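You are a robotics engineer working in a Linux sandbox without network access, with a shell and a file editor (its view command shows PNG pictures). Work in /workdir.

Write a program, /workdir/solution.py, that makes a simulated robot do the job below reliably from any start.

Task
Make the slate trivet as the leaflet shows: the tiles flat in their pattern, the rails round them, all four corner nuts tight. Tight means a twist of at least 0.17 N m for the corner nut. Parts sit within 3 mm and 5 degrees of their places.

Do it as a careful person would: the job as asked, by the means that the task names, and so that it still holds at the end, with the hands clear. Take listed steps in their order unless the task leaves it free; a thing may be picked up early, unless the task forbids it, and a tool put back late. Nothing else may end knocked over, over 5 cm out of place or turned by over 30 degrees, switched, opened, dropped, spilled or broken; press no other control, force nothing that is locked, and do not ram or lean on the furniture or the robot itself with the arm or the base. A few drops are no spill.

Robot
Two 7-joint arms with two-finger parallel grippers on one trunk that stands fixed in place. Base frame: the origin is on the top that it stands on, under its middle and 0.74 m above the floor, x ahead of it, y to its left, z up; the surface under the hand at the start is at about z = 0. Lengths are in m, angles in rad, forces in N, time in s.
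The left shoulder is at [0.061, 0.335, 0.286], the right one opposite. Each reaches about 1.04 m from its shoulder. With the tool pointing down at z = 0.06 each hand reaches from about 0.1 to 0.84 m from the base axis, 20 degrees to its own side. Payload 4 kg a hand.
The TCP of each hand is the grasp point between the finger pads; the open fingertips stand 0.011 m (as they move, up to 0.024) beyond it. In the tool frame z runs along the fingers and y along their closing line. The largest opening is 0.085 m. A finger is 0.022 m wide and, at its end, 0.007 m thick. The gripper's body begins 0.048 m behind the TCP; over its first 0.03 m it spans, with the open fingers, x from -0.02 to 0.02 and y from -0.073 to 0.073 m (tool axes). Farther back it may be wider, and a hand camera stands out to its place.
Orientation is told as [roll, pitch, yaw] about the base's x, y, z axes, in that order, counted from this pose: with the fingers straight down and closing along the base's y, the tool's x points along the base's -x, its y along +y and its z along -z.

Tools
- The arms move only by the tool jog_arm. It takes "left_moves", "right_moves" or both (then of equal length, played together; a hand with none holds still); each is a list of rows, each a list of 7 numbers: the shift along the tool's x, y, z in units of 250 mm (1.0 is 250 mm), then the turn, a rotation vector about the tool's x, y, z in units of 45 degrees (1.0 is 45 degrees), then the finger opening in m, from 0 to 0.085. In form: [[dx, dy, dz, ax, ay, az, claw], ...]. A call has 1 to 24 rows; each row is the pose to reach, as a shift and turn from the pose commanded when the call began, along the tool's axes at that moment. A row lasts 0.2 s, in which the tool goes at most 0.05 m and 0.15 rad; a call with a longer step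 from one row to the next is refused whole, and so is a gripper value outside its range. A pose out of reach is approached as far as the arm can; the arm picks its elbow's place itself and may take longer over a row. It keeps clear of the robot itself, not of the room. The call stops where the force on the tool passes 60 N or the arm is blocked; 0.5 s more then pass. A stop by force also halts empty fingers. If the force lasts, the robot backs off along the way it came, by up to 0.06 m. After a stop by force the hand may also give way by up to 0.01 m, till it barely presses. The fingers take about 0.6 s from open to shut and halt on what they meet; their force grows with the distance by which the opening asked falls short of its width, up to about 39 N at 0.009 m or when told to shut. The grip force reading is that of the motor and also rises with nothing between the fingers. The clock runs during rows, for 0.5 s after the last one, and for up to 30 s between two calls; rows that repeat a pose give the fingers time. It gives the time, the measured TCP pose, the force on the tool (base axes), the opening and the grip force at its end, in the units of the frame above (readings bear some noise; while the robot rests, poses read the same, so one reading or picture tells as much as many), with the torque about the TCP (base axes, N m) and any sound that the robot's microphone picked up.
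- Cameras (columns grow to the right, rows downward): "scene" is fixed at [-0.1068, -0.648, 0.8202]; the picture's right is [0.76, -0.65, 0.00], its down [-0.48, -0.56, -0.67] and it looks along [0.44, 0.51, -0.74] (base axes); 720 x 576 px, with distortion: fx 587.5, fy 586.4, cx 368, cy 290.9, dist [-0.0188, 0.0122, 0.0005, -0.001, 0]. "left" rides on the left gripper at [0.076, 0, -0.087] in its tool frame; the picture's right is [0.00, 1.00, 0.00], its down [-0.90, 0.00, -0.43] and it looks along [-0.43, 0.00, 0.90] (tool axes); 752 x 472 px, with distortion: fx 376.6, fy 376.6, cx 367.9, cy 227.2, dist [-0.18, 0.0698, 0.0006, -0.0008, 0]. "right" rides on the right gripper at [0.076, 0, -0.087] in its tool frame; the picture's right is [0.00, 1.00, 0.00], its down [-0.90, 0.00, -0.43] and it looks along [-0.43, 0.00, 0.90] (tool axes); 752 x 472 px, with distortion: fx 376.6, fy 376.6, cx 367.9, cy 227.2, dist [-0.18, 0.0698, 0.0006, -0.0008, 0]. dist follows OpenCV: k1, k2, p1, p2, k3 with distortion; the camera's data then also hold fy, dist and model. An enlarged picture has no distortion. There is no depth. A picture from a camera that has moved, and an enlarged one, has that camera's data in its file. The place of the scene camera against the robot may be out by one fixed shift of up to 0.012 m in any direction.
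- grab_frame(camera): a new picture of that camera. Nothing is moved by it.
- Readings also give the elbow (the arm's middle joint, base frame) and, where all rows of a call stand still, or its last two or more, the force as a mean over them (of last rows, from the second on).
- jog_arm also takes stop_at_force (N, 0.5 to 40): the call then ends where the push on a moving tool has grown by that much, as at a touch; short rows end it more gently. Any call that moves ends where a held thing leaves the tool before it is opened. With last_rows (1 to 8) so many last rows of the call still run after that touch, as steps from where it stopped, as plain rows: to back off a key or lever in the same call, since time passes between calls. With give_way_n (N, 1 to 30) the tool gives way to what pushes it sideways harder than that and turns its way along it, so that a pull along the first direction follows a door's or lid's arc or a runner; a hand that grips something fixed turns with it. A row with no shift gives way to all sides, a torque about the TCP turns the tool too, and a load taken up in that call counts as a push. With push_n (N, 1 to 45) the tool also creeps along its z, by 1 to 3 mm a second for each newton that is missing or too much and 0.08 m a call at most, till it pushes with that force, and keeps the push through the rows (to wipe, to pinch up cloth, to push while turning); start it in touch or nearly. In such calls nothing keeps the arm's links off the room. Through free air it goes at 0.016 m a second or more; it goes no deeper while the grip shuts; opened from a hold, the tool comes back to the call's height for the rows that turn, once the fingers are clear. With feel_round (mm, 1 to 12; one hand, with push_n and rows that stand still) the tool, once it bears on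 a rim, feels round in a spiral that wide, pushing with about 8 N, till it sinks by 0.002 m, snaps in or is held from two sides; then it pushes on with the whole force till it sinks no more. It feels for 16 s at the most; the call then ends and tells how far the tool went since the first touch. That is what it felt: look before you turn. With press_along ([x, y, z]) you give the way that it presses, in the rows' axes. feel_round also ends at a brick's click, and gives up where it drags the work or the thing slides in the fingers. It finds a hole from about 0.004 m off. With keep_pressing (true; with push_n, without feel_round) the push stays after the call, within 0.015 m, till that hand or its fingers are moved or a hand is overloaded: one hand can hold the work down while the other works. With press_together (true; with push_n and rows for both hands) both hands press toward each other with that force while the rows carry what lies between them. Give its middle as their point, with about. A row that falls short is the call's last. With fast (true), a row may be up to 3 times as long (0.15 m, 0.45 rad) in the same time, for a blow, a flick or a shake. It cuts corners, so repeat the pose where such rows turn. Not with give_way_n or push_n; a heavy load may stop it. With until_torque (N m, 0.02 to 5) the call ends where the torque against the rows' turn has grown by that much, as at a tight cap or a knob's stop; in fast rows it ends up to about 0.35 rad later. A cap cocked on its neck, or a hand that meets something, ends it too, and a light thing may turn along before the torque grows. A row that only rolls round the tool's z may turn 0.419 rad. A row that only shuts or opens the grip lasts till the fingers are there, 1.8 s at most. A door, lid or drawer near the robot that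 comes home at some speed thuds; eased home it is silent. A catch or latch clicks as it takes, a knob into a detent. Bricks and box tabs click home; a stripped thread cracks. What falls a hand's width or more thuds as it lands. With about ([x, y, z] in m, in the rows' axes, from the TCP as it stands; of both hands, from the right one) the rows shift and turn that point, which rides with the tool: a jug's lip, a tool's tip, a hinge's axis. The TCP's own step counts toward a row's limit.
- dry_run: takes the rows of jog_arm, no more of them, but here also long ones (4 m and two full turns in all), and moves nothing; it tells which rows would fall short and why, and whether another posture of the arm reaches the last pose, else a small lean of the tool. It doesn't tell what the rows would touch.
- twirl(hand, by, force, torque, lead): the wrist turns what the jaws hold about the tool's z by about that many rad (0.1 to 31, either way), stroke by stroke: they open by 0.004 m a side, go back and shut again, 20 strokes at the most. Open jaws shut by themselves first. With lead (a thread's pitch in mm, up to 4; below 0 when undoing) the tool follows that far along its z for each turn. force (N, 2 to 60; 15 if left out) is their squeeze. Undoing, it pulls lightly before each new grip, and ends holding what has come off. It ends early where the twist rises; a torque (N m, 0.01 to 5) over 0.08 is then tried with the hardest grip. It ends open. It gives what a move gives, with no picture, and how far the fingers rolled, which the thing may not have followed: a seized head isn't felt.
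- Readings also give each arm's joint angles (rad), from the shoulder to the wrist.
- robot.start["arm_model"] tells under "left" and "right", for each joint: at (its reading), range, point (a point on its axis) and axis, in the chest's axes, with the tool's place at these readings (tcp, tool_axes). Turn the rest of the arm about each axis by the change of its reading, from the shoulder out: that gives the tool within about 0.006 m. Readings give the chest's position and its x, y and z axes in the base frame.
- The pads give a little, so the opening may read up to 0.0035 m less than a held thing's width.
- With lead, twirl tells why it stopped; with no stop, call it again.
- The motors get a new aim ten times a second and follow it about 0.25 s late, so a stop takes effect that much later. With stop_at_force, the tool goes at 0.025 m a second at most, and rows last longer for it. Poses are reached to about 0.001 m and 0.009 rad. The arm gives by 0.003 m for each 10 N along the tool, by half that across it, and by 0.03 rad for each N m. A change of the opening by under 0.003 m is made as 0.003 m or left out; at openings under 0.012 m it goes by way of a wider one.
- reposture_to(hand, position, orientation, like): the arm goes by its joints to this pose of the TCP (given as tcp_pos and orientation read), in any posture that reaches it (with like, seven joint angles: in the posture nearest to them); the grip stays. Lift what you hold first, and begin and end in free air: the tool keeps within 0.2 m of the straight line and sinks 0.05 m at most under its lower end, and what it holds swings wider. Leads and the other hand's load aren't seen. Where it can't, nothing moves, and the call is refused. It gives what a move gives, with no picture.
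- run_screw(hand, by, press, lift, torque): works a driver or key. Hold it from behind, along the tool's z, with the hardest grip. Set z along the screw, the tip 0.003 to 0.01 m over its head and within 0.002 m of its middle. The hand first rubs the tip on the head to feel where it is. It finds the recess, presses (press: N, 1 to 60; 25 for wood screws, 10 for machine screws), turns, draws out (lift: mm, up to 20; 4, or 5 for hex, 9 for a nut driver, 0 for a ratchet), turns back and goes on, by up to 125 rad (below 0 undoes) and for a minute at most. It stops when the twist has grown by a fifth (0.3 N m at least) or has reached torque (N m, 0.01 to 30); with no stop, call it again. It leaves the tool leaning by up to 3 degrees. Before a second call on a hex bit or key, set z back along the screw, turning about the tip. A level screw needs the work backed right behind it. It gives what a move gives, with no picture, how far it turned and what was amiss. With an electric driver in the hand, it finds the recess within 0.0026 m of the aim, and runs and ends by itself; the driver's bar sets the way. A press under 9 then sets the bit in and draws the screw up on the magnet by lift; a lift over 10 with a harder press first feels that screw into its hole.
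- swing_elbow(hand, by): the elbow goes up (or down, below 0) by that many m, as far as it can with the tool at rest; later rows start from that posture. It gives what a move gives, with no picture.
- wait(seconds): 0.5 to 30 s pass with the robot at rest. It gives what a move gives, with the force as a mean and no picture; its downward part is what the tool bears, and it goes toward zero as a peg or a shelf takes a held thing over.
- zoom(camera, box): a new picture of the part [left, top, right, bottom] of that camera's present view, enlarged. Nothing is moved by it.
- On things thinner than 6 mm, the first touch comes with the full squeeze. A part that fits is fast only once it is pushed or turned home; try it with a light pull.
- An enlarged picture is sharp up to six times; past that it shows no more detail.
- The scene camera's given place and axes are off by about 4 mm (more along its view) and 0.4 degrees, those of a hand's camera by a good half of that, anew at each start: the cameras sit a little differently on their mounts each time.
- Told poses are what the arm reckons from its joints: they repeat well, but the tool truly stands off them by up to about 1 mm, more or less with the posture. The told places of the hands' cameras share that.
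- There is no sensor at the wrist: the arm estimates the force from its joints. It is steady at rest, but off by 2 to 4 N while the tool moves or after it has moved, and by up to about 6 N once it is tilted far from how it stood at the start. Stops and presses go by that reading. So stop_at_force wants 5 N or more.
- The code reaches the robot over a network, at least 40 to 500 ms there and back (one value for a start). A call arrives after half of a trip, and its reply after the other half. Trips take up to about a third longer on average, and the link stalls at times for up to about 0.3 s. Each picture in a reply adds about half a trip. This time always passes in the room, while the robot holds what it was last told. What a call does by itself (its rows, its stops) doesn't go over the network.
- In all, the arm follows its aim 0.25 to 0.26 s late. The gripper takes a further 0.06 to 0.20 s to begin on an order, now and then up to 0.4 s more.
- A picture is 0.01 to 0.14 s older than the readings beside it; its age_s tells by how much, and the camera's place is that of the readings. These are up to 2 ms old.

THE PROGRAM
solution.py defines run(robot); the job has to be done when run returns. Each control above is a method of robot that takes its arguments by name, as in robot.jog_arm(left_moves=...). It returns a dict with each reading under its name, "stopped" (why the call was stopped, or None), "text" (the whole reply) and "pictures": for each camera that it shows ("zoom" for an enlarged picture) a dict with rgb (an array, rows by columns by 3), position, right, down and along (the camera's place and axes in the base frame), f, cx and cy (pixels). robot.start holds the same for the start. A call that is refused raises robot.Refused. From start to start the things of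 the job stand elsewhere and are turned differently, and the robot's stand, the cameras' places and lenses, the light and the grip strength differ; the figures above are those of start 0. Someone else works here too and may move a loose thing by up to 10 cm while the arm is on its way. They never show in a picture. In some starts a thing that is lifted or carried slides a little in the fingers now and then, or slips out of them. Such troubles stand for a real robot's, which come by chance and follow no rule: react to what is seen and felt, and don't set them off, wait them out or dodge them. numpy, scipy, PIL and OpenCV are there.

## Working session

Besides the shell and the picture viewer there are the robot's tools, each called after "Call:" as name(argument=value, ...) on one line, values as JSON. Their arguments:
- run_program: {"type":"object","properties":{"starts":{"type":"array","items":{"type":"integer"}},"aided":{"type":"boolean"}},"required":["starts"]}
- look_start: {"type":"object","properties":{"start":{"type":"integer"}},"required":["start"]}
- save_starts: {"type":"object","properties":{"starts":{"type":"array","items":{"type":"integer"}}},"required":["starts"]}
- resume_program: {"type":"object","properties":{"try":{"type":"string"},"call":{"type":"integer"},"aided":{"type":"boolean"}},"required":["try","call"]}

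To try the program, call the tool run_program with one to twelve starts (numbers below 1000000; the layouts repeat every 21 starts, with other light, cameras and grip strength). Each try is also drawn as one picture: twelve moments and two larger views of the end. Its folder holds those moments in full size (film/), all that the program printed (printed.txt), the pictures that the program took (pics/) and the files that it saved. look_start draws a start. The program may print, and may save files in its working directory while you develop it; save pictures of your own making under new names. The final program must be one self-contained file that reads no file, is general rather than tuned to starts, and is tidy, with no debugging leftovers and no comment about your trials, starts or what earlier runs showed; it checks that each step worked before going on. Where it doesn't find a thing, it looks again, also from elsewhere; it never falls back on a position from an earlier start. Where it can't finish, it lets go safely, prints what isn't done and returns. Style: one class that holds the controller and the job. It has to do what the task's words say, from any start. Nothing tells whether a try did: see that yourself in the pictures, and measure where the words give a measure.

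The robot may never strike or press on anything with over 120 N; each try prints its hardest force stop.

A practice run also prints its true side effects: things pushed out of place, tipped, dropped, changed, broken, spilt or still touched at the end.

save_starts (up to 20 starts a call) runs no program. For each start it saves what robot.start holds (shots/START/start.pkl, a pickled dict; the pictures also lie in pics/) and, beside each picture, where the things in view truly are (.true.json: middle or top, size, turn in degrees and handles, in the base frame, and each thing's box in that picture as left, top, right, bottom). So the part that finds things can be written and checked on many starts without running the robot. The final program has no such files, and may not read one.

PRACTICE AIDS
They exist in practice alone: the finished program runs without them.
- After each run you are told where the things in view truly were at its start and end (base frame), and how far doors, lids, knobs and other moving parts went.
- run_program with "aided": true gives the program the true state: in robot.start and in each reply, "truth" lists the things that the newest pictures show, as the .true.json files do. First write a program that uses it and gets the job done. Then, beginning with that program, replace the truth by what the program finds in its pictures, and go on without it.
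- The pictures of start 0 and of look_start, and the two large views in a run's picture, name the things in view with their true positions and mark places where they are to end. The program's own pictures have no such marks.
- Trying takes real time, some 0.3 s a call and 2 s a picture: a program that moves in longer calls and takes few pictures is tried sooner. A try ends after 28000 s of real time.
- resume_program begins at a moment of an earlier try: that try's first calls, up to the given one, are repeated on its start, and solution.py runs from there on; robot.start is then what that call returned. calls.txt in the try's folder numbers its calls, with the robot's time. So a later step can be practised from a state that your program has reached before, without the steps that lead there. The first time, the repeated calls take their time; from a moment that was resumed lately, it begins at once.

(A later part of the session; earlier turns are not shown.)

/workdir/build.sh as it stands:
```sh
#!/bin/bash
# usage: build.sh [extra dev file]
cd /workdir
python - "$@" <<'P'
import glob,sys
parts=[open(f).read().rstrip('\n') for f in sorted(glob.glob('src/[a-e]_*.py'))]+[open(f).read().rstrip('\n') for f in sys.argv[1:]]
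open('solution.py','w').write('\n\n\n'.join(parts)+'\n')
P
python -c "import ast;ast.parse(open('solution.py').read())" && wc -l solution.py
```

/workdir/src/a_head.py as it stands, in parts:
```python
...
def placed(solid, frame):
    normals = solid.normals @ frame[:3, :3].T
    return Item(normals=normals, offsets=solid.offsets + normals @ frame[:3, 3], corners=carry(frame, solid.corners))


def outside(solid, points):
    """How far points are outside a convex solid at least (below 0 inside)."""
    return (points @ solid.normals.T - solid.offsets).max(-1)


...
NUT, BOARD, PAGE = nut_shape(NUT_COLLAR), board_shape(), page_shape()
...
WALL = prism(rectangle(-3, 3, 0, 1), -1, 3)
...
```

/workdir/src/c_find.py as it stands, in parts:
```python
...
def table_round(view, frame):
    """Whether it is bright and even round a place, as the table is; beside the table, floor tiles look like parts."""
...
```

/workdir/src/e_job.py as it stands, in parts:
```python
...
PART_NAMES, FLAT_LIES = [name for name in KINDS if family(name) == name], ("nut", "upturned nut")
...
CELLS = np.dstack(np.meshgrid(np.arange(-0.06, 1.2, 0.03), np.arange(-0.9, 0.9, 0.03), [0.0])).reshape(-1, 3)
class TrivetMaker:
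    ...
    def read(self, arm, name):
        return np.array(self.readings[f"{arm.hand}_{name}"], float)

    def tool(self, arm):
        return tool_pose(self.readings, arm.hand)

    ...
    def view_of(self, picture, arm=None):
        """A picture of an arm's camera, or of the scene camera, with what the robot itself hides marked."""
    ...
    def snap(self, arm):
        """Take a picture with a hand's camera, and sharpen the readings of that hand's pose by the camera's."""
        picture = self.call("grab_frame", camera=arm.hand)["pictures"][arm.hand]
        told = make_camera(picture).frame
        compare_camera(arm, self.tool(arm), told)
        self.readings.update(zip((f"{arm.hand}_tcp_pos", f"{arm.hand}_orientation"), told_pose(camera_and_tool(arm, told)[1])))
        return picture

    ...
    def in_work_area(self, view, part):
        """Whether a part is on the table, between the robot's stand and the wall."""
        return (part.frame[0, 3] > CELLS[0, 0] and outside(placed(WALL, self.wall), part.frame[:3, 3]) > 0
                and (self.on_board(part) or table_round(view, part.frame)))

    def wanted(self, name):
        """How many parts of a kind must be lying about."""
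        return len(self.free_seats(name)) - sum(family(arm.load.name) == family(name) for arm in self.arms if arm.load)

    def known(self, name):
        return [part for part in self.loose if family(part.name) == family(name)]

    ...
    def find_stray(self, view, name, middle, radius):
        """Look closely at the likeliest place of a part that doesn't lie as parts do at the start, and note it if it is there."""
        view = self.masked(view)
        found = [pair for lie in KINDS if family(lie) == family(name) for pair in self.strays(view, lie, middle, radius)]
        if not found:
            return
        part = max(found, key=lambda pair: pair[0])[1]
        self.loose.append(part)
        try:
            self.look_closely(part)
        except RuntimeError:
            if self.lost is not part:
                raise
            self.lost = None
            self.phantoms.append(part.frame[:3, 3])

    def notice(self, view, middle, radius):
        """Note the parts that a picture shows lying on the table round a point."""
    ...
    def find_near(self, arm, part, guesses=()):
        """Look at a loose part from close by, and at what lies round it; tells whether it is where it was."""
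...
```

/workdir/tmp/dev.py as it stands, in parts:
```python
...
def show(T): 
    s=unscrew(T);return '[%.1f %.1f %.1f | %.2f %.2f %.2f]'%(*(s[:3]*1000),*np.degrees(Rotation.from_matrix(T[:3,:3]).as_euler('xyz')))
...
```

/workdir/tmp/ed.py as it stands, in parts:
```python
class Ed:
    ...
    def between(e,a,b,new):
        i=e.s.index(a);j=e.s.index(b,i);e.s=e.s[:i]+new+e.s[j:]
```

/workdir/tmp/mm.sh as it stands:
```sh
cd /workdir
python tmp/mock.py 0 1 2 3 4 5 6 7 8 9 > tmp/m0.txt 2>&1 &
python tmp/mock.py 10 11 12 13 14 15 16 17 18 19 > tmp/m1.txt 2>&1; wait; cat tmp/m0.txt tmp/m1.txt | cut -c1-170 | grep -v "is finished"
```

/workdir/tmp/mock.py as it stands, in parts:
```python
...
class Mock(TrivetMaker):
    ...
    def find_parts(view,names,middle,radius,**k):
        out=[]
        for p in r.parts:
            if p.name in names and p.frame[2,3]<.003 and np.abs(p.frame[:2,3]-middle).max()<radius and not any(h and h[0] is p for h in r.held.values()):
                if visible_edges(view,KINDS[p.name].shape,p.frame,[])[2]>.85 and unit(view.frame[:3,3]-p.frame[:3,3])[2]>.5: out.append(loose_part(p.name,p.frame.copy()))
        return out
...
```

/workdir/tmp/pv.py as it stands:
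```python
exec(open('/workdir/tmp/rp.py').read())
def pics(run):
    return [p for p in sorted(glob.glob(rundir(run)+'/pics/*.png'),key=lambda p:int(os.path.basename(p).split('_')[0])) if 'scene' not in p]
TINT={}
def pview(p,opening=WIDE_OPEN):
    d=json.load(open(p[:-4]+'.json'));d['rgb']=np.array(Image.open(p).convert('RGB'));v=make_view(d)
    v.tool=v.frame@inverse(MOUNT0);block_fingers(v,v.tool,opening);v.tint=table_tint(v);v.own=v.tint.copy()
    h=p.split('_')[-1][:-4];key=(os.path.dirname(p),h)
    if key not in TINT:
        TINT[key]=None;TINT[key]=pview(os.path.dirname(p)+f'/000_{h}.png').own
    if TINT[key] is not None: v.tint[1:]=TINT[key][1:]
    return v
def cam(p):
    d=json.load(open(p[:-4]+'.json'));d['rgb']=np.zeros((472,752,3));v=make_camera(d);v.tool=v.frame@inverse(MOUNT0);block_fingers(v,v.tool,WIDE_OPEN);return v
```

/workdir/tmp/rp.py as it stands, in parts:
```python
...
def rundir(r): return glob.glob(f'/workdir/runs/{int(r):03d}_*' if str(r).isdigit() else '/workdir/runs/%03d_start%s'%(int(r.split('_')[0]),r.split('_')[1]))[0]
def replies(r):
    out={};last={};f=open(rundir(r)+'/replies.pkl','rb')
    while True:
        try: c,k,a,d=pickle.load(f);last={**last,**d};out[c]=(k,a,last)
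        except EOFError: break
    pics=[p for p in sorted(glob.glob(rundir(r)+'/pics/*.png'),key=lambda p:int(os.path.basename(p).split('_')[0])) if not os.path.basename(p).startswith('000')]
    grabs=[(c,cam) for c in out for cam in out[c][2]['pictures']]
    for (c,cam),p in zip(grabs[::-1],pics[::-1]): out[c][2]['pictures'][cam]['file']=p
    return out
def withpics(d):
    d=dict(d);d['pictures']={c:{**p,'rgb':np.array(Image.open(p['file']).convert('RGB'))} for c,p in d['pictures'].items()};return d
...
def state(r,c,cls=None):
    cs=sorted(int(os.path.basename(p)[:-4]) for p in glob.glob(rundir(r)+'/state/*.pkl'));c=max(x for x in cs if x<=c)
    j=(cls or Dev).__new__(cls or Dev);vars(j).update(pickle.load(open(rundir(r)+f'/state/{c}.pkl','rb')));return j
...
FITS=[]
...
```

View /workdir/tmp/a.png

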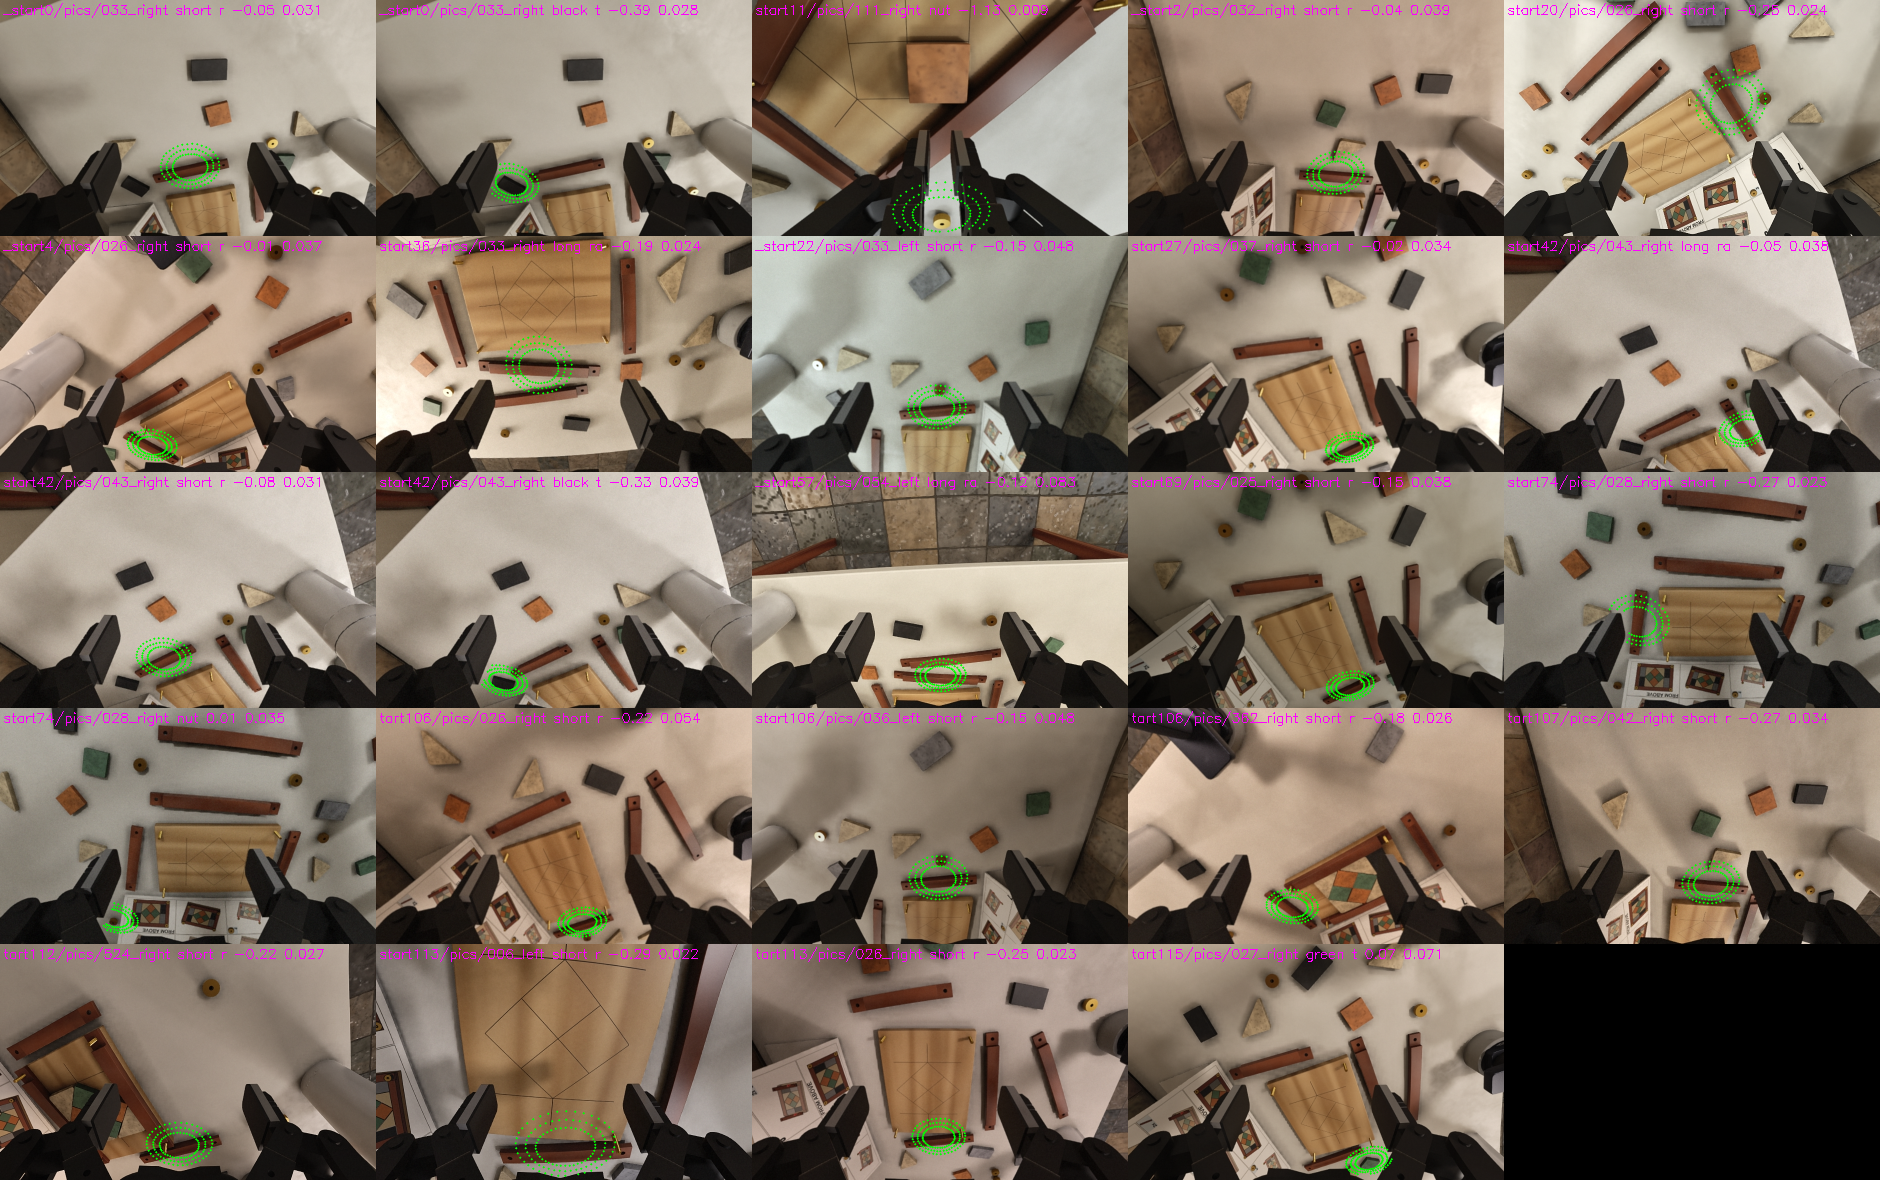

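```bash
cd /workdir && python - <<'E'
exec(open('tmp/ed.py').read())
with Ed('src/e_job.py') as e:
    e.between('    def in_work_area(self, view, part):','    def wanted(','''    def in_work_area(self, view, part):
        """Whether a part is on the table, between the robot's stand and the wall."""
        place = part.frame[:3, 3]
        return (place[0] > CELLS[0, 0] and outside(placed(WALL, self.wall), place) > 0
                and (outside(placed(BOARD.body, self.board), place) < 0.15 or table_round(view, part.frame)))

''')
E
cat > tmp/t13.py <<'E'
exec(open('/workdir/tmp/pv.py').read())
run='39_112'
for p in pics(run):
    c=cam(p)
    if c.tool[1,3]>-0.45 and c.tool[0,3]>0.15: continue
    v=pview(p);v.usual_light=TINT[(os.path.dirname(p),p.split('_')[-1][:-4])][0]
    mid=v.frame[:2,3]+0.12*v.frame[:2,2]
    f=find_parts(v,PART_NAMES,mid,min(0.47,1.7*c.tool[2,3]+0.05));FITS.clear()
    print(os.path.basename(p),c.tool[:3,3].round(2),[(q.name,q.frame[:2,3].round(2).tolist(),bool(table_round(v,q.frame))) for q in f])
E
export OMP_NUM_THREADS=1 OPENBLAS_NUM_THREADS=1; python tmp/t13.py | cut -c1-330 > tmp/o1.txt & python tmp/t6.py 39_113 "black tile" 0.267 -0.225 91 tmp/b.png 2>&1 | cut -c1-220 > tmp/o2.txt; wait; cat tmp/o1.txt tmp/o2.txt
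```

```text
050_right.png [ 0.59 -0.51  0.28] [('beige tile', [0.65, -0.55], True), ('black tile', [0.78, -0.49], True), ('black tile', [0.78, -0.32], True), ('orange tile', [0.69, -0.42], True), ('nut', [0.54, -0.45], True)]
135_left.png [-0.04 -0.07  0.08] [('orange tile', [-0.02, -0.1], True)]
141_left.png [ 0.08 -0.06  0.08] [('orange tile', [0.1, -0.09], True), ('beige tile', [0.25, 0.08], True), ('beige tile', [0.18, -0.08], True)]
147_right.png [ 0.11 -0.1   0.09] [('nut', [0.13, -0.18], True), ('nut', [0.09, -0.21], True), ('orange tile', [0.1, -0.09], True)]
266_right.png [ 0.65 -0.54  0.09] [('beige tile', [0.65, -0.55], True)]
303_right.png [ 0.15 -0.62  0.28] [('nut', [0.34, -0.4], True), ('nut', [0.54, -0.45], True), ('nut', [0.14, -0.19], True), ('grey tile', [0.35, -0.84], False)]
315_right.png [ 0.3  -0.68  0.28] [('nut', [0.54, -0.45], True)]
318_right.png [ 0.09 -0.51  0.11] []
322_right.png [ 0.15 -0.62  0.2 ] [('nut', [0.34, -0.4], True)]
324_right.png [ 0.02 -0.5   0.12] []
328_right.png [ 0.14 -0.62  0.2 ] [('nut', [0.34, -0.4], True), ('black tile', [-0.02, -0.28], False)]
330_right.png [ 0.15 -0.62  0.2 ] [('grey tile', [-0.09, -0.67], False), ('black tile', [-0.21, -0.51], False)]
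334_right.png [ 0.08 -0.49  0.1 ] []
337_right.png [ 0.15 -0.62  0.2 ] [('nut', [0.34, -0.4], True), ('black tile', [0.48, -0.46], True), ('grey tile', [0.3, -0.82], False), ('grey tile', [0.02, -0.53], False)]
339_right.png [ 0.14 -0.62  0.2 ] [('nut', [0.34, -0.4], True), ('grey tile', [0.05, -0.55], False)]
341_right.png [ 0.14 -0.62  0.2 ] [('black tile', [-0.21, -0.5], False), ('grey tile', [-0.09, -0.65], False)]
345_right.png [ 0.24 -0.78  0.09] []
353_right.png [ 0.3  -0.68  0.2 ] [('black tile', [-0.04, -0.83], False)]
355_right.png [ 0.38 -0.78  0.1 ] [('beige tile', [0.37, -0.86], False)]
357_right.png [ 0.46 -0.86  0.09] []
366_right.png [ 0.51 -0.66  0.2 ] []
368_right.png [ 0.45 -0.95  0.09] []
371_right.png [ 0.51 -0.66  0.2 ] []
373_right.png [ 0.45 -0.95  0.09] []
375_right.png [ 0.37 -0.99  0.09] []
377_right.png [ 0.43 -0.99  0.09] [('grey tile', [0.3, -1.06], False), ('grey tile', [0.33, -1.03], False)]
380_right.png [ 0.32 -0.93  0.08] []
384_right.png [ 0.29 -1.02  0.09] [('grey tile', [0.42, -1.19], False)]
388_right.png [ 0.39 -1.03  0.08] []
394_right.png [ 0.4  -0.59  0.2 ] [('nut', [0.34, -0.4], True), ('black tile', [0.12, -0.83], False)]
397_right.png [ 0.51 -0.66  0.2 ] [('nut', [0.34, -0.4], True), ('nut', [0.54, -0.45], True), ('grey tile', [0.16, -0.82], False)]
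403_right.png [ 0.51 -0.66  0.2 ] [('black tile', [0.78, -0.49], True), ('nut', [0.54, -0.45], True), ('black tile', [0.86, -0.54], True)]
405_right.png [ 0.59 -0.51  0.28] [('black tile', [0.79, -0.49], True), ('black tile', [0.79, -0.32], True), ('short rail', [0.56, -0.24], True), ('nut', [0.54, -0.45], True), ('green tile', [0.47, -0.12], False)]
409_right.png [ 0.14 -0.04  0.28] [('nut', [0.13, -0.18], True), ('nut', [0.08, -0.21], True), ('grey tile', [0.02, 0.17], True)]
411_right.png [ 0.3  -0.51  0.28] [('nut', [0.34, -0.4], True), ('nut', [0.09, -0.22], True)]
414_right.png [ 0.51 -0.66  0.28] []
418_right.png [ 0.66 -0.87  0.09] []
421_right.png [ 0.51 -0.66  0.2 ] [('black tile', [0.23, -0.91], False)]
423_right.png [ 0.51 -0.66  0.2 ] []
425_right.png [ 0.45 -0.93  0.08] []
429_right.png [ 0.4  -0.59  0.2 ] [('nut', [0.34, -0.4], True), ('black tile', [0.12, -0.83], False)]
431_right.png [ 0.51 -0.66  0.2 ] []
434_right.png [ 0.33 -0.89  0.09] [('beige tile', [0.27, -0.89], False), ('beige tile', [0.35, -0.88], False)]
436_right.png [ 0.27 -0.82  0.09] [('beige tile', [0.27, -0.89], False), ('beige tile', [0.35, -0.88], False), ('grey tile', [0.23, -1.01], False)]
444_right.png [ 0.27 -0.9   0.09] [('beige tile', [0.27, -0.95], False)]
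452_right.png [ 0.34 -0.95  0.09] []
455_right.png [ 0.51 -0.66  0.2 ] [('nut', [0.34, -0.39], True), ('nut', [0.54, -0.45], True), ('black tile', [0.26, -0.38], True)]
458_right.png [ 0.31 -0.68  0.2 ] []
460_right.png [ 0.31 -0.68  0.2 ] []
462_right.png [ 0.51 -0.66  0.2 ] []
464_right.png [ 0.48 -0.99  0.08] [('grey tile', [0.37, -1.02], False)]
468_right.png [ 0.51 -0.66  0.2 ] []
470_right.png [ 0.46 -0.93  0.08] [('grey tile', [0.44, -1.05], False)]
474_right.png [ 0.4  -0.59  0.2 ] [('nut', [0.34, -0.4], True), ('black tile', [0.12, -0.83], False)]
477_right.png [ 0.51 -0.66  0.2 ] [('black tile', [0.22, -0.91], False)]
479_right.png [ 0.33 -0.89  0.09] [('beige tile', [0.26, -0.89], False), ('beige tile', [0.35, -0.89], False)]
481_right.png [ 0.26 -0.82  0.09] [('beige tile', [0.27, -0.89], False)]
489_right.png [ 0.26 -0.9   0.09] [('beige tile', [0.27, -0.95], False)]
497_right.png [ 0.34 -0.96  0.1 ] []
500_right.png [ 0.51 -0.66  0.2 ] [('nut', [0.34, -0.4], True), ('nut', [0.54, -0.45], True), ('black tile', [0.26, -0.38], True)]
502_right.png [ 0.31 -0.68  0.2 ] [('grey tile', [0.03, -0.7], False), ('beige tile', [0.38, -0.83], False)]
505_right.png [ 0.31 -0.68  0.2 ] [('beige tile', [0.34, -0.79], False)]
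507_right.png [ 0.51 -0.66  0.2 ] []
509_right.png [ 0.45 -0.95  0.08] []
513_right.png [ 0.51 -0.66  0.2 ] []
515_right.png [ 0.46 -0.92  0.08] []
517_right.png [ 0.37 -0.99  0.09] [('beige tile', [0.29, -1.07], False)]
519_right.png [ 0.27 -1.05  0.09] [('beige tile', [0.31, -1.12], False), ('beige tile', [0.21, -1.12], False), ('grey tile', [0.38, -1.11], False)]
522_right.png [ 0.31 -0.68  0.2 ] [('nut', [0.34, -0.4], True)]
021_right.png h 0.26 d 0.47 tint [5.14 0.2  0.12] [0.19 0.11] chart [-0.95 -0.06 -0.01] raw [-0.87 -0.08 -0.02] share 1.00 col [1.   0.   0.87] ['black tile']
030_right.png h 0.37 d 0.53 tint [5.18 0.2  0.12] [0.18 0.11] chart [-0.96 -0.06 -0.  ] raw [-0.94 -0.07 -0.01] share 1.00 col [1. 0. 1.] ['black tile']
279_right.png h 0.14 d 0.27 tint [5.28 0.2  0.12] [0.18 0.11] chart [-0.76 -0.04  0.  ] raw [-0.68 -0.06 -0.01] share 1.00 col [0.99 0.14 0.88] ['black tile']
284_right.png h 0.14 d 0.27 tint [5.23 0.2  0.12] [0.18 0.11] chart [-0.76 -0.03  0.  ] raw [-0.67 -0.08 -0.01] share 1.00 col [0.99 0.31 0.88] ['black tile']
310_right.png h 0.18 d 0.22 tint [5.23 0.2  0.12] [0.18 0.11] chart [-0.99 -0.05 -0.  ] raw [-1.01 -0.08 -0.01] share 1.00 col [1. 0. 1.] ['black tile']
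341_right.png h 0.16 d 0.20 tint [5.25 0.2  0.12] [0.18 0.11] chart [-0.59 -0.04  0.  ] raw [-0.56 -0.07 -0.01] share 0.94 col [0.43 0.   1.  ] ['black tile']
343_right.png h 0.37 d 0.40 tint [5.21 0.2  0.12] [0.18 0.11] chart [-0.99 -0.04  0.  ] raw [-0.92 -0.07 -0.02] share 0.88 col [1. 0. 1.] ['black tile']
345_right.png h 0.16 d 0.20 tint [5.32 0.2  0.12] [0.18 0.11] chart [-0.59 -0.04  0.  ] raw [-0.56 -0.07 -0.01] share 0.97 col [0.39 0.   1.  ] ['black tile']
514_left.png h 0.37 d 0.49 tint [5.33 0.09 0.05] [0.07 0.04] chart [-1.04 -0.05  0.  ] raw [-1.05 -0.1  -0.03] share 1.00 col [1. 0. 1.] ['black tile']
517_right.png h 0.16 d 0.20 tint [5.3  0.2  0.12] [0.18 0.11] chart [-0.59 -0.04  0.  ] raw [-0.56 -0.08 -0.01] share 0.94 col [0.43 0.   1.  ] ['black tile']
521_right.png h 0.17 d 0.21 tint [5.28 0.2  0.12] [0.18 0.11] chart [-0.6  -0.04 -0.  ] raw [-0.56 -0.08 -0.02] share 0.94 col [0.47 0.   1.  ] ['black tile']
530_right.png h 0.29 d 0.32 tint [5.27 0.2  0.12] [0.18 0.11] chart [-0.7  -0.04  0.  ] raw [-0.61 -0.07 -0.02] share 1.00 col [0.74 0.   1.  ] ['black tile']
532_right.png h 0.16 d 0.20 tint [5.31 0.2  0.12] [0.18 0.11] chart [-0.59 -0.04  0.  ] raw [-0.57 -0.08 -0.01] share 0.94 col [0.43 0.   1.  ] ['black tile']
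534_right.png h 0.37 d 0.55 tint [5.2  0.2  0.12] [0.19 0.11] chart [-0.99 -0.04 -0.  ] raw [-0.87 -0.07 -0.01] share 1.00 col [1.   0.13 1.  ] ['black tile']
536_right.png h 0.16 d 0.20 tint [5.19 0.2  0.12] [0.18 0.11] chart [-0.59 -0.04  0.  ] raw [-0.56 -0.07 -0.01] share 0.97 col [0.47 0.   1.  ] ['black tile']
```

```bash
cd /workdir && export OMP_NUM_THREADS=1 OPENBLAS_NUM_THREADS=1; bash tmp/mm.sh | tail -45; ./build.sh; awk 'length>132{print FILENAME": "FNR" "length}' solution.py; python -m pyflakes solution.py 2>&1 | head
```

```text
  462.2 s  pre-drag grey tile [0.025 0.167] by [ 0.088 -0.064  0.   ]
  514.1 s  pre-drag grey tile [0.099 0.03 ] by [ 0.088 -0.032  0.   ]
  593.3 s  pre-drag short rail [ 0.56 -0.24] by [0.032 0.    0.   ]
  873.8 s  costly pick nut [ 0.0557 -0.1416] 44 left [-1.58  0.47  0.03 -0.9  -0.    0.  ] relay False
 1109.8 s  relay nut
 1343.1 s  relay nut
== start 7.0: clock 1580 cpu 47 calls 482 pics 108 repost 11 drags 18 minroom (-0.003, 837, -0.003)
 1134.1 s  relay nut
== start 8.0: clock 1363 cpu 21 calls 419 pics 95 repost 3 drags 13 minroom (0.022, 88, 0.022)
  294.6 s  relay beige tile
== start 9.0: clock 1371 cpu 16 calls 419 pics 93 repost 3 drags 13 minroom (0.022, 1353, 0.022)
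  942.2 s  costly pick nut [ 0.1976 -0.1684] 31 left [-1.3   0.52  0.03  1.82 -0.    0.  ] relay False
 1167.8 s  relay nut
== start 10.0: clock 1405 cpu 21 calls 426 pics 96 repost 5 drags 13 minroom (0.018, 315, 0.018)
  378.4 s  pre-drag black tile [ 0.929 -0.26 ] by [-0.12  -0.024  0.   ]
  973.7 s  costly pick nut [0.2158 0.1961] 39 right [ 1.28  0.55  0.03  0.08 -0.    0.  ] relay False
 1205.8 s  relay nut
== start 11.0: clock 1436 cpu 27 calls 437 pics 99 repost 7 drags 14 minroom (-0.008, 6, -0.008)
  961.2 s  relay nut
 1199.3 s  relay nut
== start 12.0: clock 1427 cpu 29 calls 436 pics 99 repost 5 drags 14 minroom (0.013, 114, 0.013)
  325.0 s  relay beige tile
  457.2 s  pre-drag grey tile [0.065 0.228] by [ 0.096 -0.12   0.   ]
== start 13.0: clock 1438 cpu 18 calls 445 pics 98 repost 8 drags 14 minroom (0.005, 484, 0.06)
  140.0 s  relay orange tile
== start 14.0: clock 1356 cpu 16 calls 418 pics 94 repost 2 drags 13 minroom (0.011, 84, 0.011)
  211.9 s  pre-drag green tile [ 0.147 -0.324] by [-0.016  0.104  0.   ]
  314.5 s  costly pick beige tile [ 0.9351 -0.0055] 31 left [-0.27  0.69  0.02 -0.37  0.84 -0.33] relay True
  330.2 s  relay beige tile
  385.1 s  pre-drag beige tile [ 0.7366 -0.2656] by [0.024 0.    0.   ]
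  518.2 s  pre-drag grey tile [ 0.85  -0.106] by [-0.12  -0.064  0.   ]
 1271.7 s  relay nut
== start 15.0: clock 1517 cpu 32 calls 469 pics 104 repost 7 drags 17 minroom (-0.002, 299, -0.002)
  192.0 s  costly pick green tile [0.02  0.117] 36 right [ 1.66  0.45  0.02  0.09 -0.    0.  ] relay False
  942.3 s  relay nut
 1187.2 s  relay nut
== start 16.0: clock 1421 cpu 29 calls 437 pics 99 repost 7 drags 14 minroom (0.013, 0, 0.013)
  323.5 s  relay beige tile
== start 17.0: clock 1400 cpu 16 calls 426 pics 96 repost 6 drags 13 minroom (0.013, 134, 0.013)
  316.5 s  costly pick beige tile [0.1246 0.1403] 37 right [ 1.44  0.47  0.02 -1.7  -0.    0.  ] relay False
  439.5 s  pre-drag grey tile [ 0.067 -0.163] by [0.112 0.104 0.   ]
  520.6 s  relay short rail
== start 18.0: clock 1432 cpu 17 calls 438 pics 101 repost 6 drags 14 minroom (-0.012, 0, -0.012)
  403.3 s  relay grey tile
== start 19.0: clock 1377 cpu 15 calls 422 pics 96 repost 3 drags 13 minroom (0.011, 403, 0.011)
2394 solution.py
python3.13: No module named pyflakes
```

```bash
cd /workdir && grep -c "is finished" tmp/m0.txt tmp/m1.txt; grep -h "not done\|giving" tmp/m0.txt tmp/m1.txt; ls runs | tail -22; cat tmp/resume.txt; echo; for r in runs/03[678]*; do echo $r; grep -h "slipped\|on side\|tipped\|upturned" $r/printed.txt | cut -c1-120; done
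```

```text
tmp/m0.txt:10
tmp/m1.txt:10
036_start51
036_start54
036_start57
036_start69
036_start74
036_start83
037_start1
037_start12
037_start14
038_start51
039_start105
039_start106
039_start107
039_start108
039_start109
039_start110
039_start111
039_start112
039_start113
039_start114
039_start115
039_start116
/workdir/runs/036_start51/state/266.pkl

runs/036_start42
runs/036_start44
runs/036_start51
  351.7 s  [248] the beige tile slipped out of the right hand
  376.1 s  [262] the beige tile slipped out of the right hand
runs/036_start54
  111.3 s  [57] the long rail slipped out of the right hand
  313.6 s  [238] the beige tile slipped out of the right hand
  416.6 s  [328] the black tile slipped out of the right hand
  430.7 s  [340] the black tile slipped out of the right hand
  569.6 s  [436] the grey tile slipped out of the right hand
runs/036_start57
  553.1 s  [290] the black tile slipped out of the left hand
 1038.9 s  [496] the nut slipped out of the left hand
runs/036_start69
  191.7 s  [99] the orange tile slipped out of the right hand
runs/036_start74
  363.2 s  [256] the beige tile slipped out of the left hand
runs/036_start83
runs/037_start1
  102.9 s  [42] known [('black tile on side 0', array([ 0.2829, -0.2853, -0.    ]), 1.3)]
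  147.5 s  [64] known [('orange tile on side 0', array([0.3556, 0.4216, 0.    ]), 2.88)]
  192.2 s  [86] known [('grey tile on side 0', array([ 0.596 ,  0.3029, -0.    ]), -1.88)]
  232.4 s  [108] known [('green tile on side 0', array([ 0.4546,  0.4098, -0.    ]), 2.19)]
runs/037_start12
runs/037_start14
  104.0 s  [43] known [('black tile on side 0', array([ 0.2181,  0.2232, -0.    ]), -1.51)]
  146.2 s  [65] known [('orange tile on side 0', array([ 0.1641, -0.026 , -0.    ]), -0.08)]
  187.4 s  [87] known [('grey tile on side 0', array([0.2651, 0.3533, 0.012 ]), 1.31)]
  202.9 s  [95] known [('grey tile on side 0', array([0.2697, 0.3484, 0.012 ]), 1.25)]
  218.8 s  [103] known [('grey tile on side 0', array([0.2698, 0.3483, 0.012 ]), 1.25)]
  234.1 s  [111] known [('grey tile on side 0', array([0.2694, 0.3483, 0.012 ]), 1.25)]
  249.0 s  [119] known [('grey tile on side 0', array([0.2698, 0.3483, 0.012 ]), 1.25)]
  266.2 s  [127] known [('grey tile on side 0', array([0.2696, 0.3484, 0.012 ]), 1.25)]
  283.3 s  [135] known [('grey tile on side 0', array([0.2696, 0.3483, 0.012 ]), 1.25)]
  299.0 s  [143] known [('grey tile on side 0', array([0.2693, 0.3483, 0.012 ]), 1.25)]
  314.7 s  [151] known [('grey tile on side 0', array([0.2699, 0.3482, 0.012 ]), 1.25)]
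  330.5 s  [159] known [('grey tile on side 0', array([0.2696, 0.3483, 0.012 ]), 1.25)]
  346.1 s  [167] known [('grey tile on side 0', array([0.2694, 0.3483, 0.012 ]), 1.25)]
  361.2 s  [175] known [('grey tile on side 0', array([0.2693, 0.3483, 0.012 ]), 1.25)]
  377.1 s  [183] known [('grey tile on side 0', array([0.2694, 0.3483, 0.012 ]), 1.25)]
  392.7 s  [191] known [('grey tile on side 0', array([0.2696, 0.3481, 0.012 ]), 1.25)]
  407.9 s  [199] known [('grey tile on side 0', array([0.2695, 0.3482, 0.012 ]), 1.25)]
  423.5 s  [207] known [('grey tile on side 0', array([0.2696, 0.3482, 0.012 ]), 1.25)]
  438.7 s  [215] known [('grey tile on side 0', array([0.2696, 0.3481, 0.012 ]), 1.25)]
  453.2 s  [223] known [('grey tile on side 0', array([0.2696, 0.3482, 0.012 ]), 1.25)]
  467.8 s  [231] known [('grey tile on side 0', array([0.2696, 0.3483, 0.012 ]), 1.25)]
  482.5 s  [239] known [('grey tile on side 0', array([0.2696, 0.3484, 0.012 ]), 1.25)]
  497.6 s  [247] known [('grey tile on side 0', array([0.2696, 0.3483, 0.012 ]), 1.25)]
  514.3 s  [255] known [('grey tile on side 0', array([0.2698, 0.3482, 0.012 ]), 1.25)]
  530.1 s  [263] known [('grey tile on side 0', array([0.2696, 0.3485, 0.012 ]), 1.25)]
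  547.7 s  [271] known [('grey tile on side 0', array([0.2645, 0.3525, 0.012 ]), 1.29)]
  563.7 s  [279] known [('grey tile on side 0', array([0.2642, 0.3527, 0.012 ]), 1.3)]
  579.2 s  [287] known [('grey tile on side 0', array([0.2694, 0.3484, 0.012 ]), 1.25)]
  594.3 s  [295] known [('grey tile on side 0', array([0.2697, 0.348 , 0.012 ]), 1.25)]
  609.8 s  [303] known [('grey tile on side 0', array([0.2696, 0.3482, 0.012 ]), 1.25)]
  625.5 s  [311] known [('grey tile on side 0', array([0.2695, 0.3484, 0.012 ]), 1.25)]
  641.1 s  [319] known [('grey tile on side 0', array([0.2695, 0.3483, 0.012 ]), 1.25)]
  655.4 s  [327] known [('grey tile on side 0', array([0.2697, 0.3485, 0.012 ]), 1.25)]
  669.5 s  [335] known [('grey tile on side 0', array([0.2693, 0.3484, 0.012 ]), 1.25)]
  683.8 s  [343] known [('grey tile on side 0', array([0.2697, 0.3484, 0.012 ]), 1.25)]
  698.9 s  [351] known [('grey tile on side 0', array([0.2695, 0.348 , 0.012 ]), 1.25)]
  716.4 s  [359] known [('grey tile on side 0', array([0.2641, 0.3526, 0.012 ]), 1.29)]
  733.6 s  [367] known [('grey tile on side 0', array([0.2644, 0.3527, 0.012 ]), 1.29)]
  752.0 s  [375] known [('grey tile on side 0', array([0.2696, 0.3483, 0.012 ]), 1.25)]
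  770.9 s  [383] known [('grey tile on side 0', array([0.2696, 0.3482, 0.012 ]), 1.25)]
  787.5 s  [391] known [('grey tile on side 0', array([0.2695, 0.348 , 0.012 ]), 1.25)]
  803.6 s  [399] known [('grey tile on side 0', array([0.2697, 0.3482, 0.012 ]), 1.25)]
  820.4 s  [407] known [('grey tile on side 0', array([0.2643, 0.3526, 0.012 ]), 1.29)]
  837.1 s  [415] known [('grey tile on side 0', array([0.2642, 0.3526, 0.012 ]), 1.29)]
  852.0 s  [423] known [('grey tile on side 0', array([0.2699, 0.348 , 0.012 ]), 1.25)]
  867.5 s  [431] known [('grey tile on side 0', array([0.2696, 0.3483, 0.012 ]), 1.25)]
  882.8 s  [439] known [('grey tile on side 0', array([0.27  , 0.3483, 0.012 ]), 1.25)]
  897.6 s  [447] known [('grey tile on side 0', array([0.2699, 0.3482, 0.012 ]), 1.25)]
  912.9 s  [455] known [('grey tile on side 0', array([0.2697, 0.3483, 0.012 ]), 1.25)]
  928.7 s  [463] known [('grey tile on side 0', array([0.2693, 0.3485, 0.012 ]), 1.25)]
  943.9 s  [471] known [('grey tile on side 0', array([0.2696, 0.3483, 0.012 ]), 1.25)]
  959.7 s  [479] known [('grey tile on side 0', array([0.2692, 0.3482, 0.012 ]), 1.25)]
  975.4 s  [487] known [('grey tile on side 0', array([0.2696, 0.3482, 0.012 ]), 1.25)]
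  990.7 s  [495] known [('grey tile on side 0', array([0.2697, 0.3483, 0.012 ]), 1.25)]
 1006.3 s  [503] known [('grey tile on side 0', array([0.27  , 0.3484, 0.012 ]), 1.25)]
 1021.1 s  [511] known [('grey tile on side 0', array([0.2697, 0.3484, 0.012 ]), 1.25)]
 1037.4 s  [519] known [('grey tile on side 0', array([0.2643, 0.3527, 0.012 ]), 1.3)]
 1053.7 s  [527] known [('grey tile on side 0', array([0.2695, 0.3482, 0.012 ]), 1.25)]
 1069.8 s  [535] known [('grey tile on side 0', array([0.2695, 0.3481, 0.012 ]), 1.25)]
 1086.0 s  [543] known [('grey tile on side 0', array([0.2699, 0.3483, 0.012 ]), 1.25)]
 1101.2 s  [551] known [('grey tile on side 0', array([0.2696, 0.3486, 0.012 ]), 1.25)]
 1139.4 s  [567] the green tile slipped out of the left hand
 1191.4 s  [592] known [('green tile on side 0', array([ 0.2043, -0.4155, -0.    ]), 0.61)]
 1206.3 s  [596] known [('green tile on side 0', array([ 0.2043, -0.4155, -0.    ]), 0.61)]
 1219.0 s  [602] known [('green tile on side 0', array([ 0.2043, -0.4155, -0.    ]), 0.61)]
 1228.2 s  [611] known [('green tile on side 0', array([ 0.2043, -0.4155, -0.    ]), 0.61)]
 1234.1 s  [617] known [('green tile on side 0', array([ 0.2043, -0.4155, -0.    ]), 0.61)]
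 1234.1 s  [617] known [('green tile on side 0', array([ 0.2043, -0.4155, -0.    ]), 0.61)]
 1240.3 s  [622] known [('green tile on side 0', array([ 0.2043, -0.4155, -0.    ]), 0.61)]
 1240.3 s  [622] known [('green tile on side 0', array([ 0.2043, -0.4155, -0.    ]), 0.61)]
 1243.1 s  [624] known [('green tile on side 0', array([ 0.2043, -0.4155, -0.    ]), 0.61)]
 1252.6 s  [626] known [('green tile on side 0', array([ 0.2043, -0.4155, -0.    ]), 0.61)]
 1252.6 s  [626] known [('green tile on side 0', array([ 0.2043, -0.4155, -0.    ]), 0.61)]
 1255.5 s  [629] known [('green tile on side 0', array([ 0.2043, -0.4155, -0.    ]), 0.61)]
 1255.5 s  [629] known [('green tile on side 0', array([ 0.2043, -0.4155, -0.    ]), 0.61)]
 1290.9 s  [639] known [('green tile on side 0', array([ 0.2043, -0.4155, -0.    ]), 0.61)]
 1329.4 s  [648] known [('green tile on side 0', array([ 0.2043, -0.4155, -0.    ]), 0.61)]
 1341.8 s  [651] known [('green tile on side 0', array([ 0.2043, -0.4155, -0.    ]), 0.61)]
 1341.8 s  [651] known [('green tile on side 0', array([ 0.2043, -0.4155, -0.    ]), 0.61)]
 1347.7 s  [655] known [('green tile on side 0', array([ 0.2043, -0.4155, -0.    ]), 0.61)]
 1347.7 s  [655] known [('green tile on side 0', array([ 0.2043, -0.4155, -0.    ]), 0.61)]
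 1390.1 s  [666] known [('green tile on side 0', array([ 0.2043, -0.4155, -0.    ]), 0.61)]
 1442.1 s  [678] known [('green tile on side 0', array([ 0.2043, -0.4155, -0.    ]), 0.61)]
 1485.3 s  [689] known [('green tile on side 0', array([ 0.2043, -0.4155, -0.    ]), 0.61)]
 1528.0 s  [698] known [('green tile on side 0', array([ 0.2043, -0.4155, -0.    ]), 0.61)]
 1578.7 s  [709] known [('green tile on side 0', array([ 0.2043, -0.4155, -0.    ]), 0.61)]
 1624.5 s  [720] known [('green tile on side 0', array([ 0.2043, -0.4155, -0.    ]), 0.61)]
 1675.3 s  [730] known [('green tile on side 0', array([ 0.2043, -0.4155, -0.    ]), 0.61)]
 1719.6 s  [740] known [('green tile on side 0', array([ 0.2043, -0.4155, -0.    ]), 0.61)]
 1761.8 s  [750] known [('green tile on side 0', array([ 0.2043, -0.4155, -0.    ]), 0.61)]
 1799.7 s  [759] known [('green tile on side 0', array([ 0.2043, -0.4155, -0.    ]), 0.61)]
 1847.5 s  [769] known [('green tile on side 0', array([ 0.2043, -0.4155, -0.    ]), 0.61)]
 1899.0 s  [780] known [('green tile on side 0', array([ 0.2043, -0.4155, -0.    ]), 0.61)]
 1938.8 s  [790] known [('green tile on side 0', array([ 0.2043, -0.4155, -0.    ]), 0.61)]
 1980.4 s  [800] known [('green tile on side 0', array([ 0.2043, -0.4155, -0.    ]), 0.61)]
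 2032.7 s  [812] known [('green tile on side 0', array([ 0.2043, -0.4155, -0.    ]), 0.61)]
 2083.3 s  [823] known [('green tile on side 0', array([ 0.2043, -0.4155, -0.    ]), 0.61)]
 2132.1 s  [834] known [('green tile on side 0', array([ 0.2043, -0.4155, -0.    ]), 0.61)]
 2174.0 s  [843] known [('green tile on side 0', array([ 0.2043, -0.4155, -0.    ]), 0.61)]
 2235.7 s  [857] known [('green tile on side 0', array([ 0.2043, -0.4155, -0.    ]), 0.61)]
 2289.0 s  [868] known [('green tile on side 0', array([ 0.2043, -0.4155, -0.    ]), 0.61)]
 2335.3 s  [878] known [('green tile on side 0', array([ 0.2043, -0.4155, -0.    ]), 0.61)]
 2376.2 s  [887] known [('green tile on side 0', array([ 0.2043, -0.4155, -0.    ]), 0.61)]
 2440.4 s  [902] known [('green tile on side 0', array([ 0.2043, -0.4155, -0.    ]), 0.61)]
 2490.8 s  [913] known [('green tile on side 0', array([ 0.2043, -0.4155, -0.    ]), 0.61)]
 2537.3 s  [924] known [('green tile on side 0', array([ 0.2043, -0.4155, -0.    ]), 0.61)]
 2585.8 s  [935] known [('green tile on side 0', array([ 0.2043, -0.4155, -0.    ]), 0.61)]
 2629.4 s  [945] known [('green tile on side 0', array([ 0.2043, -0.4155, -0.    ]), 0.61)]
 2685.1 s  [958] known [('green tile on side 0', array([ 0.2043, -0.4155, -0.    ]), 0.61)]
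 2731.4 s  [969] known [('green tile on side 0', array([ 0.2043, -0.4155, -0.    ]), 0.61)]
 2773.5 s  [978] known [('green tile on side 0', array([ 0.2043, -0.4155, -0.    ]), 0.61)]
 2815.8 s  [987] known [('green tile on side 0', array([ 0.2043, -0.4155, -0.    ]), 0.61)]
 2878.6 s  [1000] known [('green tile on side 0', array([ 0.2043, -0.4155, -0.    ]), 0.61)]
 2922.5 s  [1011] known [('green tile on side 0', array([ 0.2043, -0.4155, -0.    ]), 0.61)]
 2969.3 s  [1022] known [('green tile on side 0', array([ 0.2043, -0.4155, -0.    ]), 0.61)]
 3007.8 s  [1032] known [('green tile on side 0', array([ 0.2043, -0.4155, -0.    ]), 0.61)]
 3059.3 s  [1042] known [('green tile on side 0', array([ 0.2043, -0.4155, -0.    ]), 0.61)]
 3108.2 s  [1053] known [('green tile on side 0', array([ 0.2043, -0.4155, -0.    ]), 0.61)]
 3155.6 s  [1063] known [('green tile on side 0', array([ 0.2043, -0.4155, -0.    ]), 0.61)]
 3194.1 s  [1073] known [('green tile on side 0', array([ 0.2043, -0.4155, -0.    ]), 0.61)]
 3245.3 s  [1083] known [('green tile on side 0', array([ 0.2043, -0.4155, -0.    ]), 0.61)]
 3298.8 s  [1095] known [('green tile on side 0', array([ 0.2043, -0.4155, -0.    ]), 0.61)]
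 3344.9 s  [1105] known [('green tile on side 0', array([ 0.2043, -0.4155, -0.    ]), 0.61)]
 3386.3 s  [1114] known [('green tile on side 0', array([ 0.2043, -0.4155, -0.    ]), 0.61)]
 3424.5 s  [1124] known [('green tile on side 0', array([ 0.2043, -0.4155, -0.    ]), 0.61)]
 3454.2 s  [1130] known [('green tile on side 0', array([ 0.2043, -0.4155, -0.    ]), 0.61)]
 3467.2 s  [1134] known [('green tile on side 0', array([ 0.2043, -0.4155, -0.    ]), 0.61)]
 3529.6 s  [1164] known [('beige tile on side 0', array([0.4117, 0.4178, 0.    ]), -1.71)]
 3583.0 s  [1175] known [('beige tile on side 0', array([0.4117, 0.4178, 0.    ]), -1.71), ('beige tile on side 0', arra
 3602.3 s  [1181] known [('beige tile on side 0', array([0.136 , 0.6794, 0.    ]), 1.57)]
 3604.8 s  [1183] known [('beige tile on side 0', array([0.136 , 0.6794, 0.    ]), 1.57)]
 3614.3 s  [1188] known [('beige tile on side 0', array([0.136 , 0.6794, 0.    ]), 1.57)]
 3626.6 s  [1200] known [('beige tile on side 0', array([0.136 , 0.6794, 0.    ]), 1.57)]
 3633.6 s  [1206] known [('beige tile on side 0', array([0.136 , 0.6794, 0.    ]), 1.57)]
 3633.6 s  [1206] known [('beige tile on side 0', array([0.136 , 0.6794, 0.    ]), 1.57)]
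 3639.9 s  [1211] known [('beige tile on side 0', array([0.136 , 0.6794, 0.    ]), 1.57)]
 3639.9 s  [1211] known [('beige tile on side 0', array([0.136 , 0.6794, 0.    ]), 1.57)]
 3677.5 s  [1219] known [('beige tile on side 0', array([0.136 , 0.6794, 0.    ]), 1.57)]
 3685.6 s  [1222] known [('beige tile on side 0', array([0.136 , 0.6794, 0.    ]), 1.57)]
 3708.5 s  [1230] known [('beige tile on side 0', array([0.136 , 0.6794, 0.    ]), 1.57)]
 3717.0 s  [1232] known [('beige tile on side 0', array([0.136 , 0.6794, 0.    ]), 1.57), ('beige tile on side 0', array
 3729.9 s  [1234] the beige tile on side 0 isn't where it was
 3736.1 s  [1237] known [('beige tile on side 0', array([ 0.2915, -0.8173,  0.    ]), 3.12)]
 3739.7 s  [1239] known [('beige tile on side 0', array([ 0.2915, -0.8173,  0.    ]), 3.12), ('beige tile on side 2', ar
 3747.0 s  [1241] the beige tile on side 2 isn't where it was
 3748.8 s  [1242] known [('beige tile on side 0', array([ 0.2915, -0.8173,  0.    ]), 3.12)]
 3779.4 s  [1251] known [('beige tile on side 0', array([ 0.2915, -0.8173,  0.    ]), 3.12)]
 3824.5 s  [1259] known [('beige tile on side 0', array([ 0.2915, -0.8173,  0.    ]), 3.12)]
 3836.9 s  [1261] known [('beige tile on side 0', array([ 0.2915, -0.8173,  0.    ]), 3.12)]
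 3844.9 s  [1268] known [('beige tile on side 0', array([ 0.2915, -0.8173,  0.    ]), 3.12)]
 3851.2 s  [1273] known [('beige tile on side 0', array([ 0.2915, -0.8173,  0.    ]), 3.12)]
 3851.2 s  [1273] known [('beige tile on side 0', array([ 0.2915, -0.8173,  0.    ]), 3.12)]
runs/038_start51
```

```bash
cd /workdir && cat > tmp/t14.py <<'E'
exec(open('/workdir/tmp/rp.py').read())
for run,c0,name in (('36_54',57,'long rail'),('36_54',238,'beige tile'),('36_54',328,'black tile'),('36_54',340,'black tile'),('36_54',436,'grey tile'),('36_57',290,'black tile'),('36_57',496,'nut'),('36_69',99,'orange tile'),('36_74',256,'beige tile'),('36_51',248,'beige tile'),('36_51',262,'beige tile')):
    R=replies(run)
    cs=sorted(int(os.path.basename(p)[:-4]) for p in glob.glob(rundir(run)+'/state/*.pkl'))
    j=state(run,min(c for c in cs if c>c0));j.lost=None
    grabs=[c for c in R if c>c0 and R[c][0]=='grab_frame']
    def getview(c):
        k,a,d=R[c];h=a['camera'];j.readings.update(d);return j.view_of(withpics(d)['pictures'][h],j.arms[h=='right']),j.arms[h=='right']
    for n,c in enumerate(grabs[:4]):
        view,arm=getview(c)
        if j.tool(arm)[2,3]<0.18: print('  (no survey view)');break
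        middle=view.frame[:2,3]+0.12*view.frame[:2,2];j.notice(view,middle,0.34)
        how='notice'
        if len(j.known(name))<j.wanted(name):
            def lc(part):
                v,a=getview(grabs[n+1]);j.look=lambda arm:v;print('   close look',part.name,show(part.frame),'from',show(j.tool(a)));return j.find_near(a,part)
            j.look_closely=lc;j.find_stray(view,name,middle,0.2);how='stray'
        FITS.clear()
        if len(j.known(name))>=j.wanted(name): print(run,c0,name,'found at view',n,how,j.known(name)[-1].name,show(j.known(name)[-1].frame));break
    else: print(run,c0,name,'not found',j.phantoms)
E
export OMP_NUM_THREADS=1 OPENBLAS_NUM_THREADS=1; python tmp/t14.py 2>&1 | cut -c1-200 | tail -40
```

```text
36_54 57 long rail found at view 0 notice long rail [159.2 -121.6 0.0 | 0.00 0.00 88.51]
36_54 238 beige tile found at view 0 notice beige tile [438.0 -375.4 0.0 | 0.00 0.00 -55.22]
36_54 328 black tile found at view 0 notice black tile [460.2 -532.7 0.0 | 0.00 0.00 73.91]
36_54 340 black tile found at view 0 notice black tile [197.5 -379.1 0.0 | 0.00 0.00 51.86]
36_54 436 grey tile found at view 0 notice grey tile [516.4 107.8 0.0 | 0.00 0.00 3.24]
36_57 290 black tile found at view 0 notice black tile [528.7 47.5 0.0 | 0.00 0.00 21.32]
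   close look tipped nut [591.4 236.6 0.0 | 0.00 -0.00 -48.10] from [591.7 236.2 98.1 | 179.83 -0.11 131.70]
36_57 496 nut found at view 0 stray tipped nut [589.7 237.7 0.0 | 0.00 -0.00 -48.07]
36_69 99 orange tile found at view 0 notice orange tile [170.4 -286.7 0.0 | 0.00 0.00 81.47]
36_74 256 beige tile found at view 0 notice beige tile [304.5 293.5 0.0 | 0.00 0.00 -25.18]
36_51 248 beige tile found at view 0 notice beige tile [277.3 -443.0 0.0 | 0.00 0.00 141.40]
   close look beige tile on side 2 [261.1 72.4 0.0 | 0.00 -0.00 148.16] from [306.2 23.6 199.0 | 179.77 0.00 55.10]
36_51 262 beige tile found at view 0 stray beige tile on side 2 [260.9 71.7 0.0 | 0.00 -0.00 148.21]
```

```bash
cd /workdir && ./build.sh && cp solution.py tmp/solution_040.py && rm -rf src_bak_040 && cp -r src src_bak_040
```

```text
2394 solution.py
```

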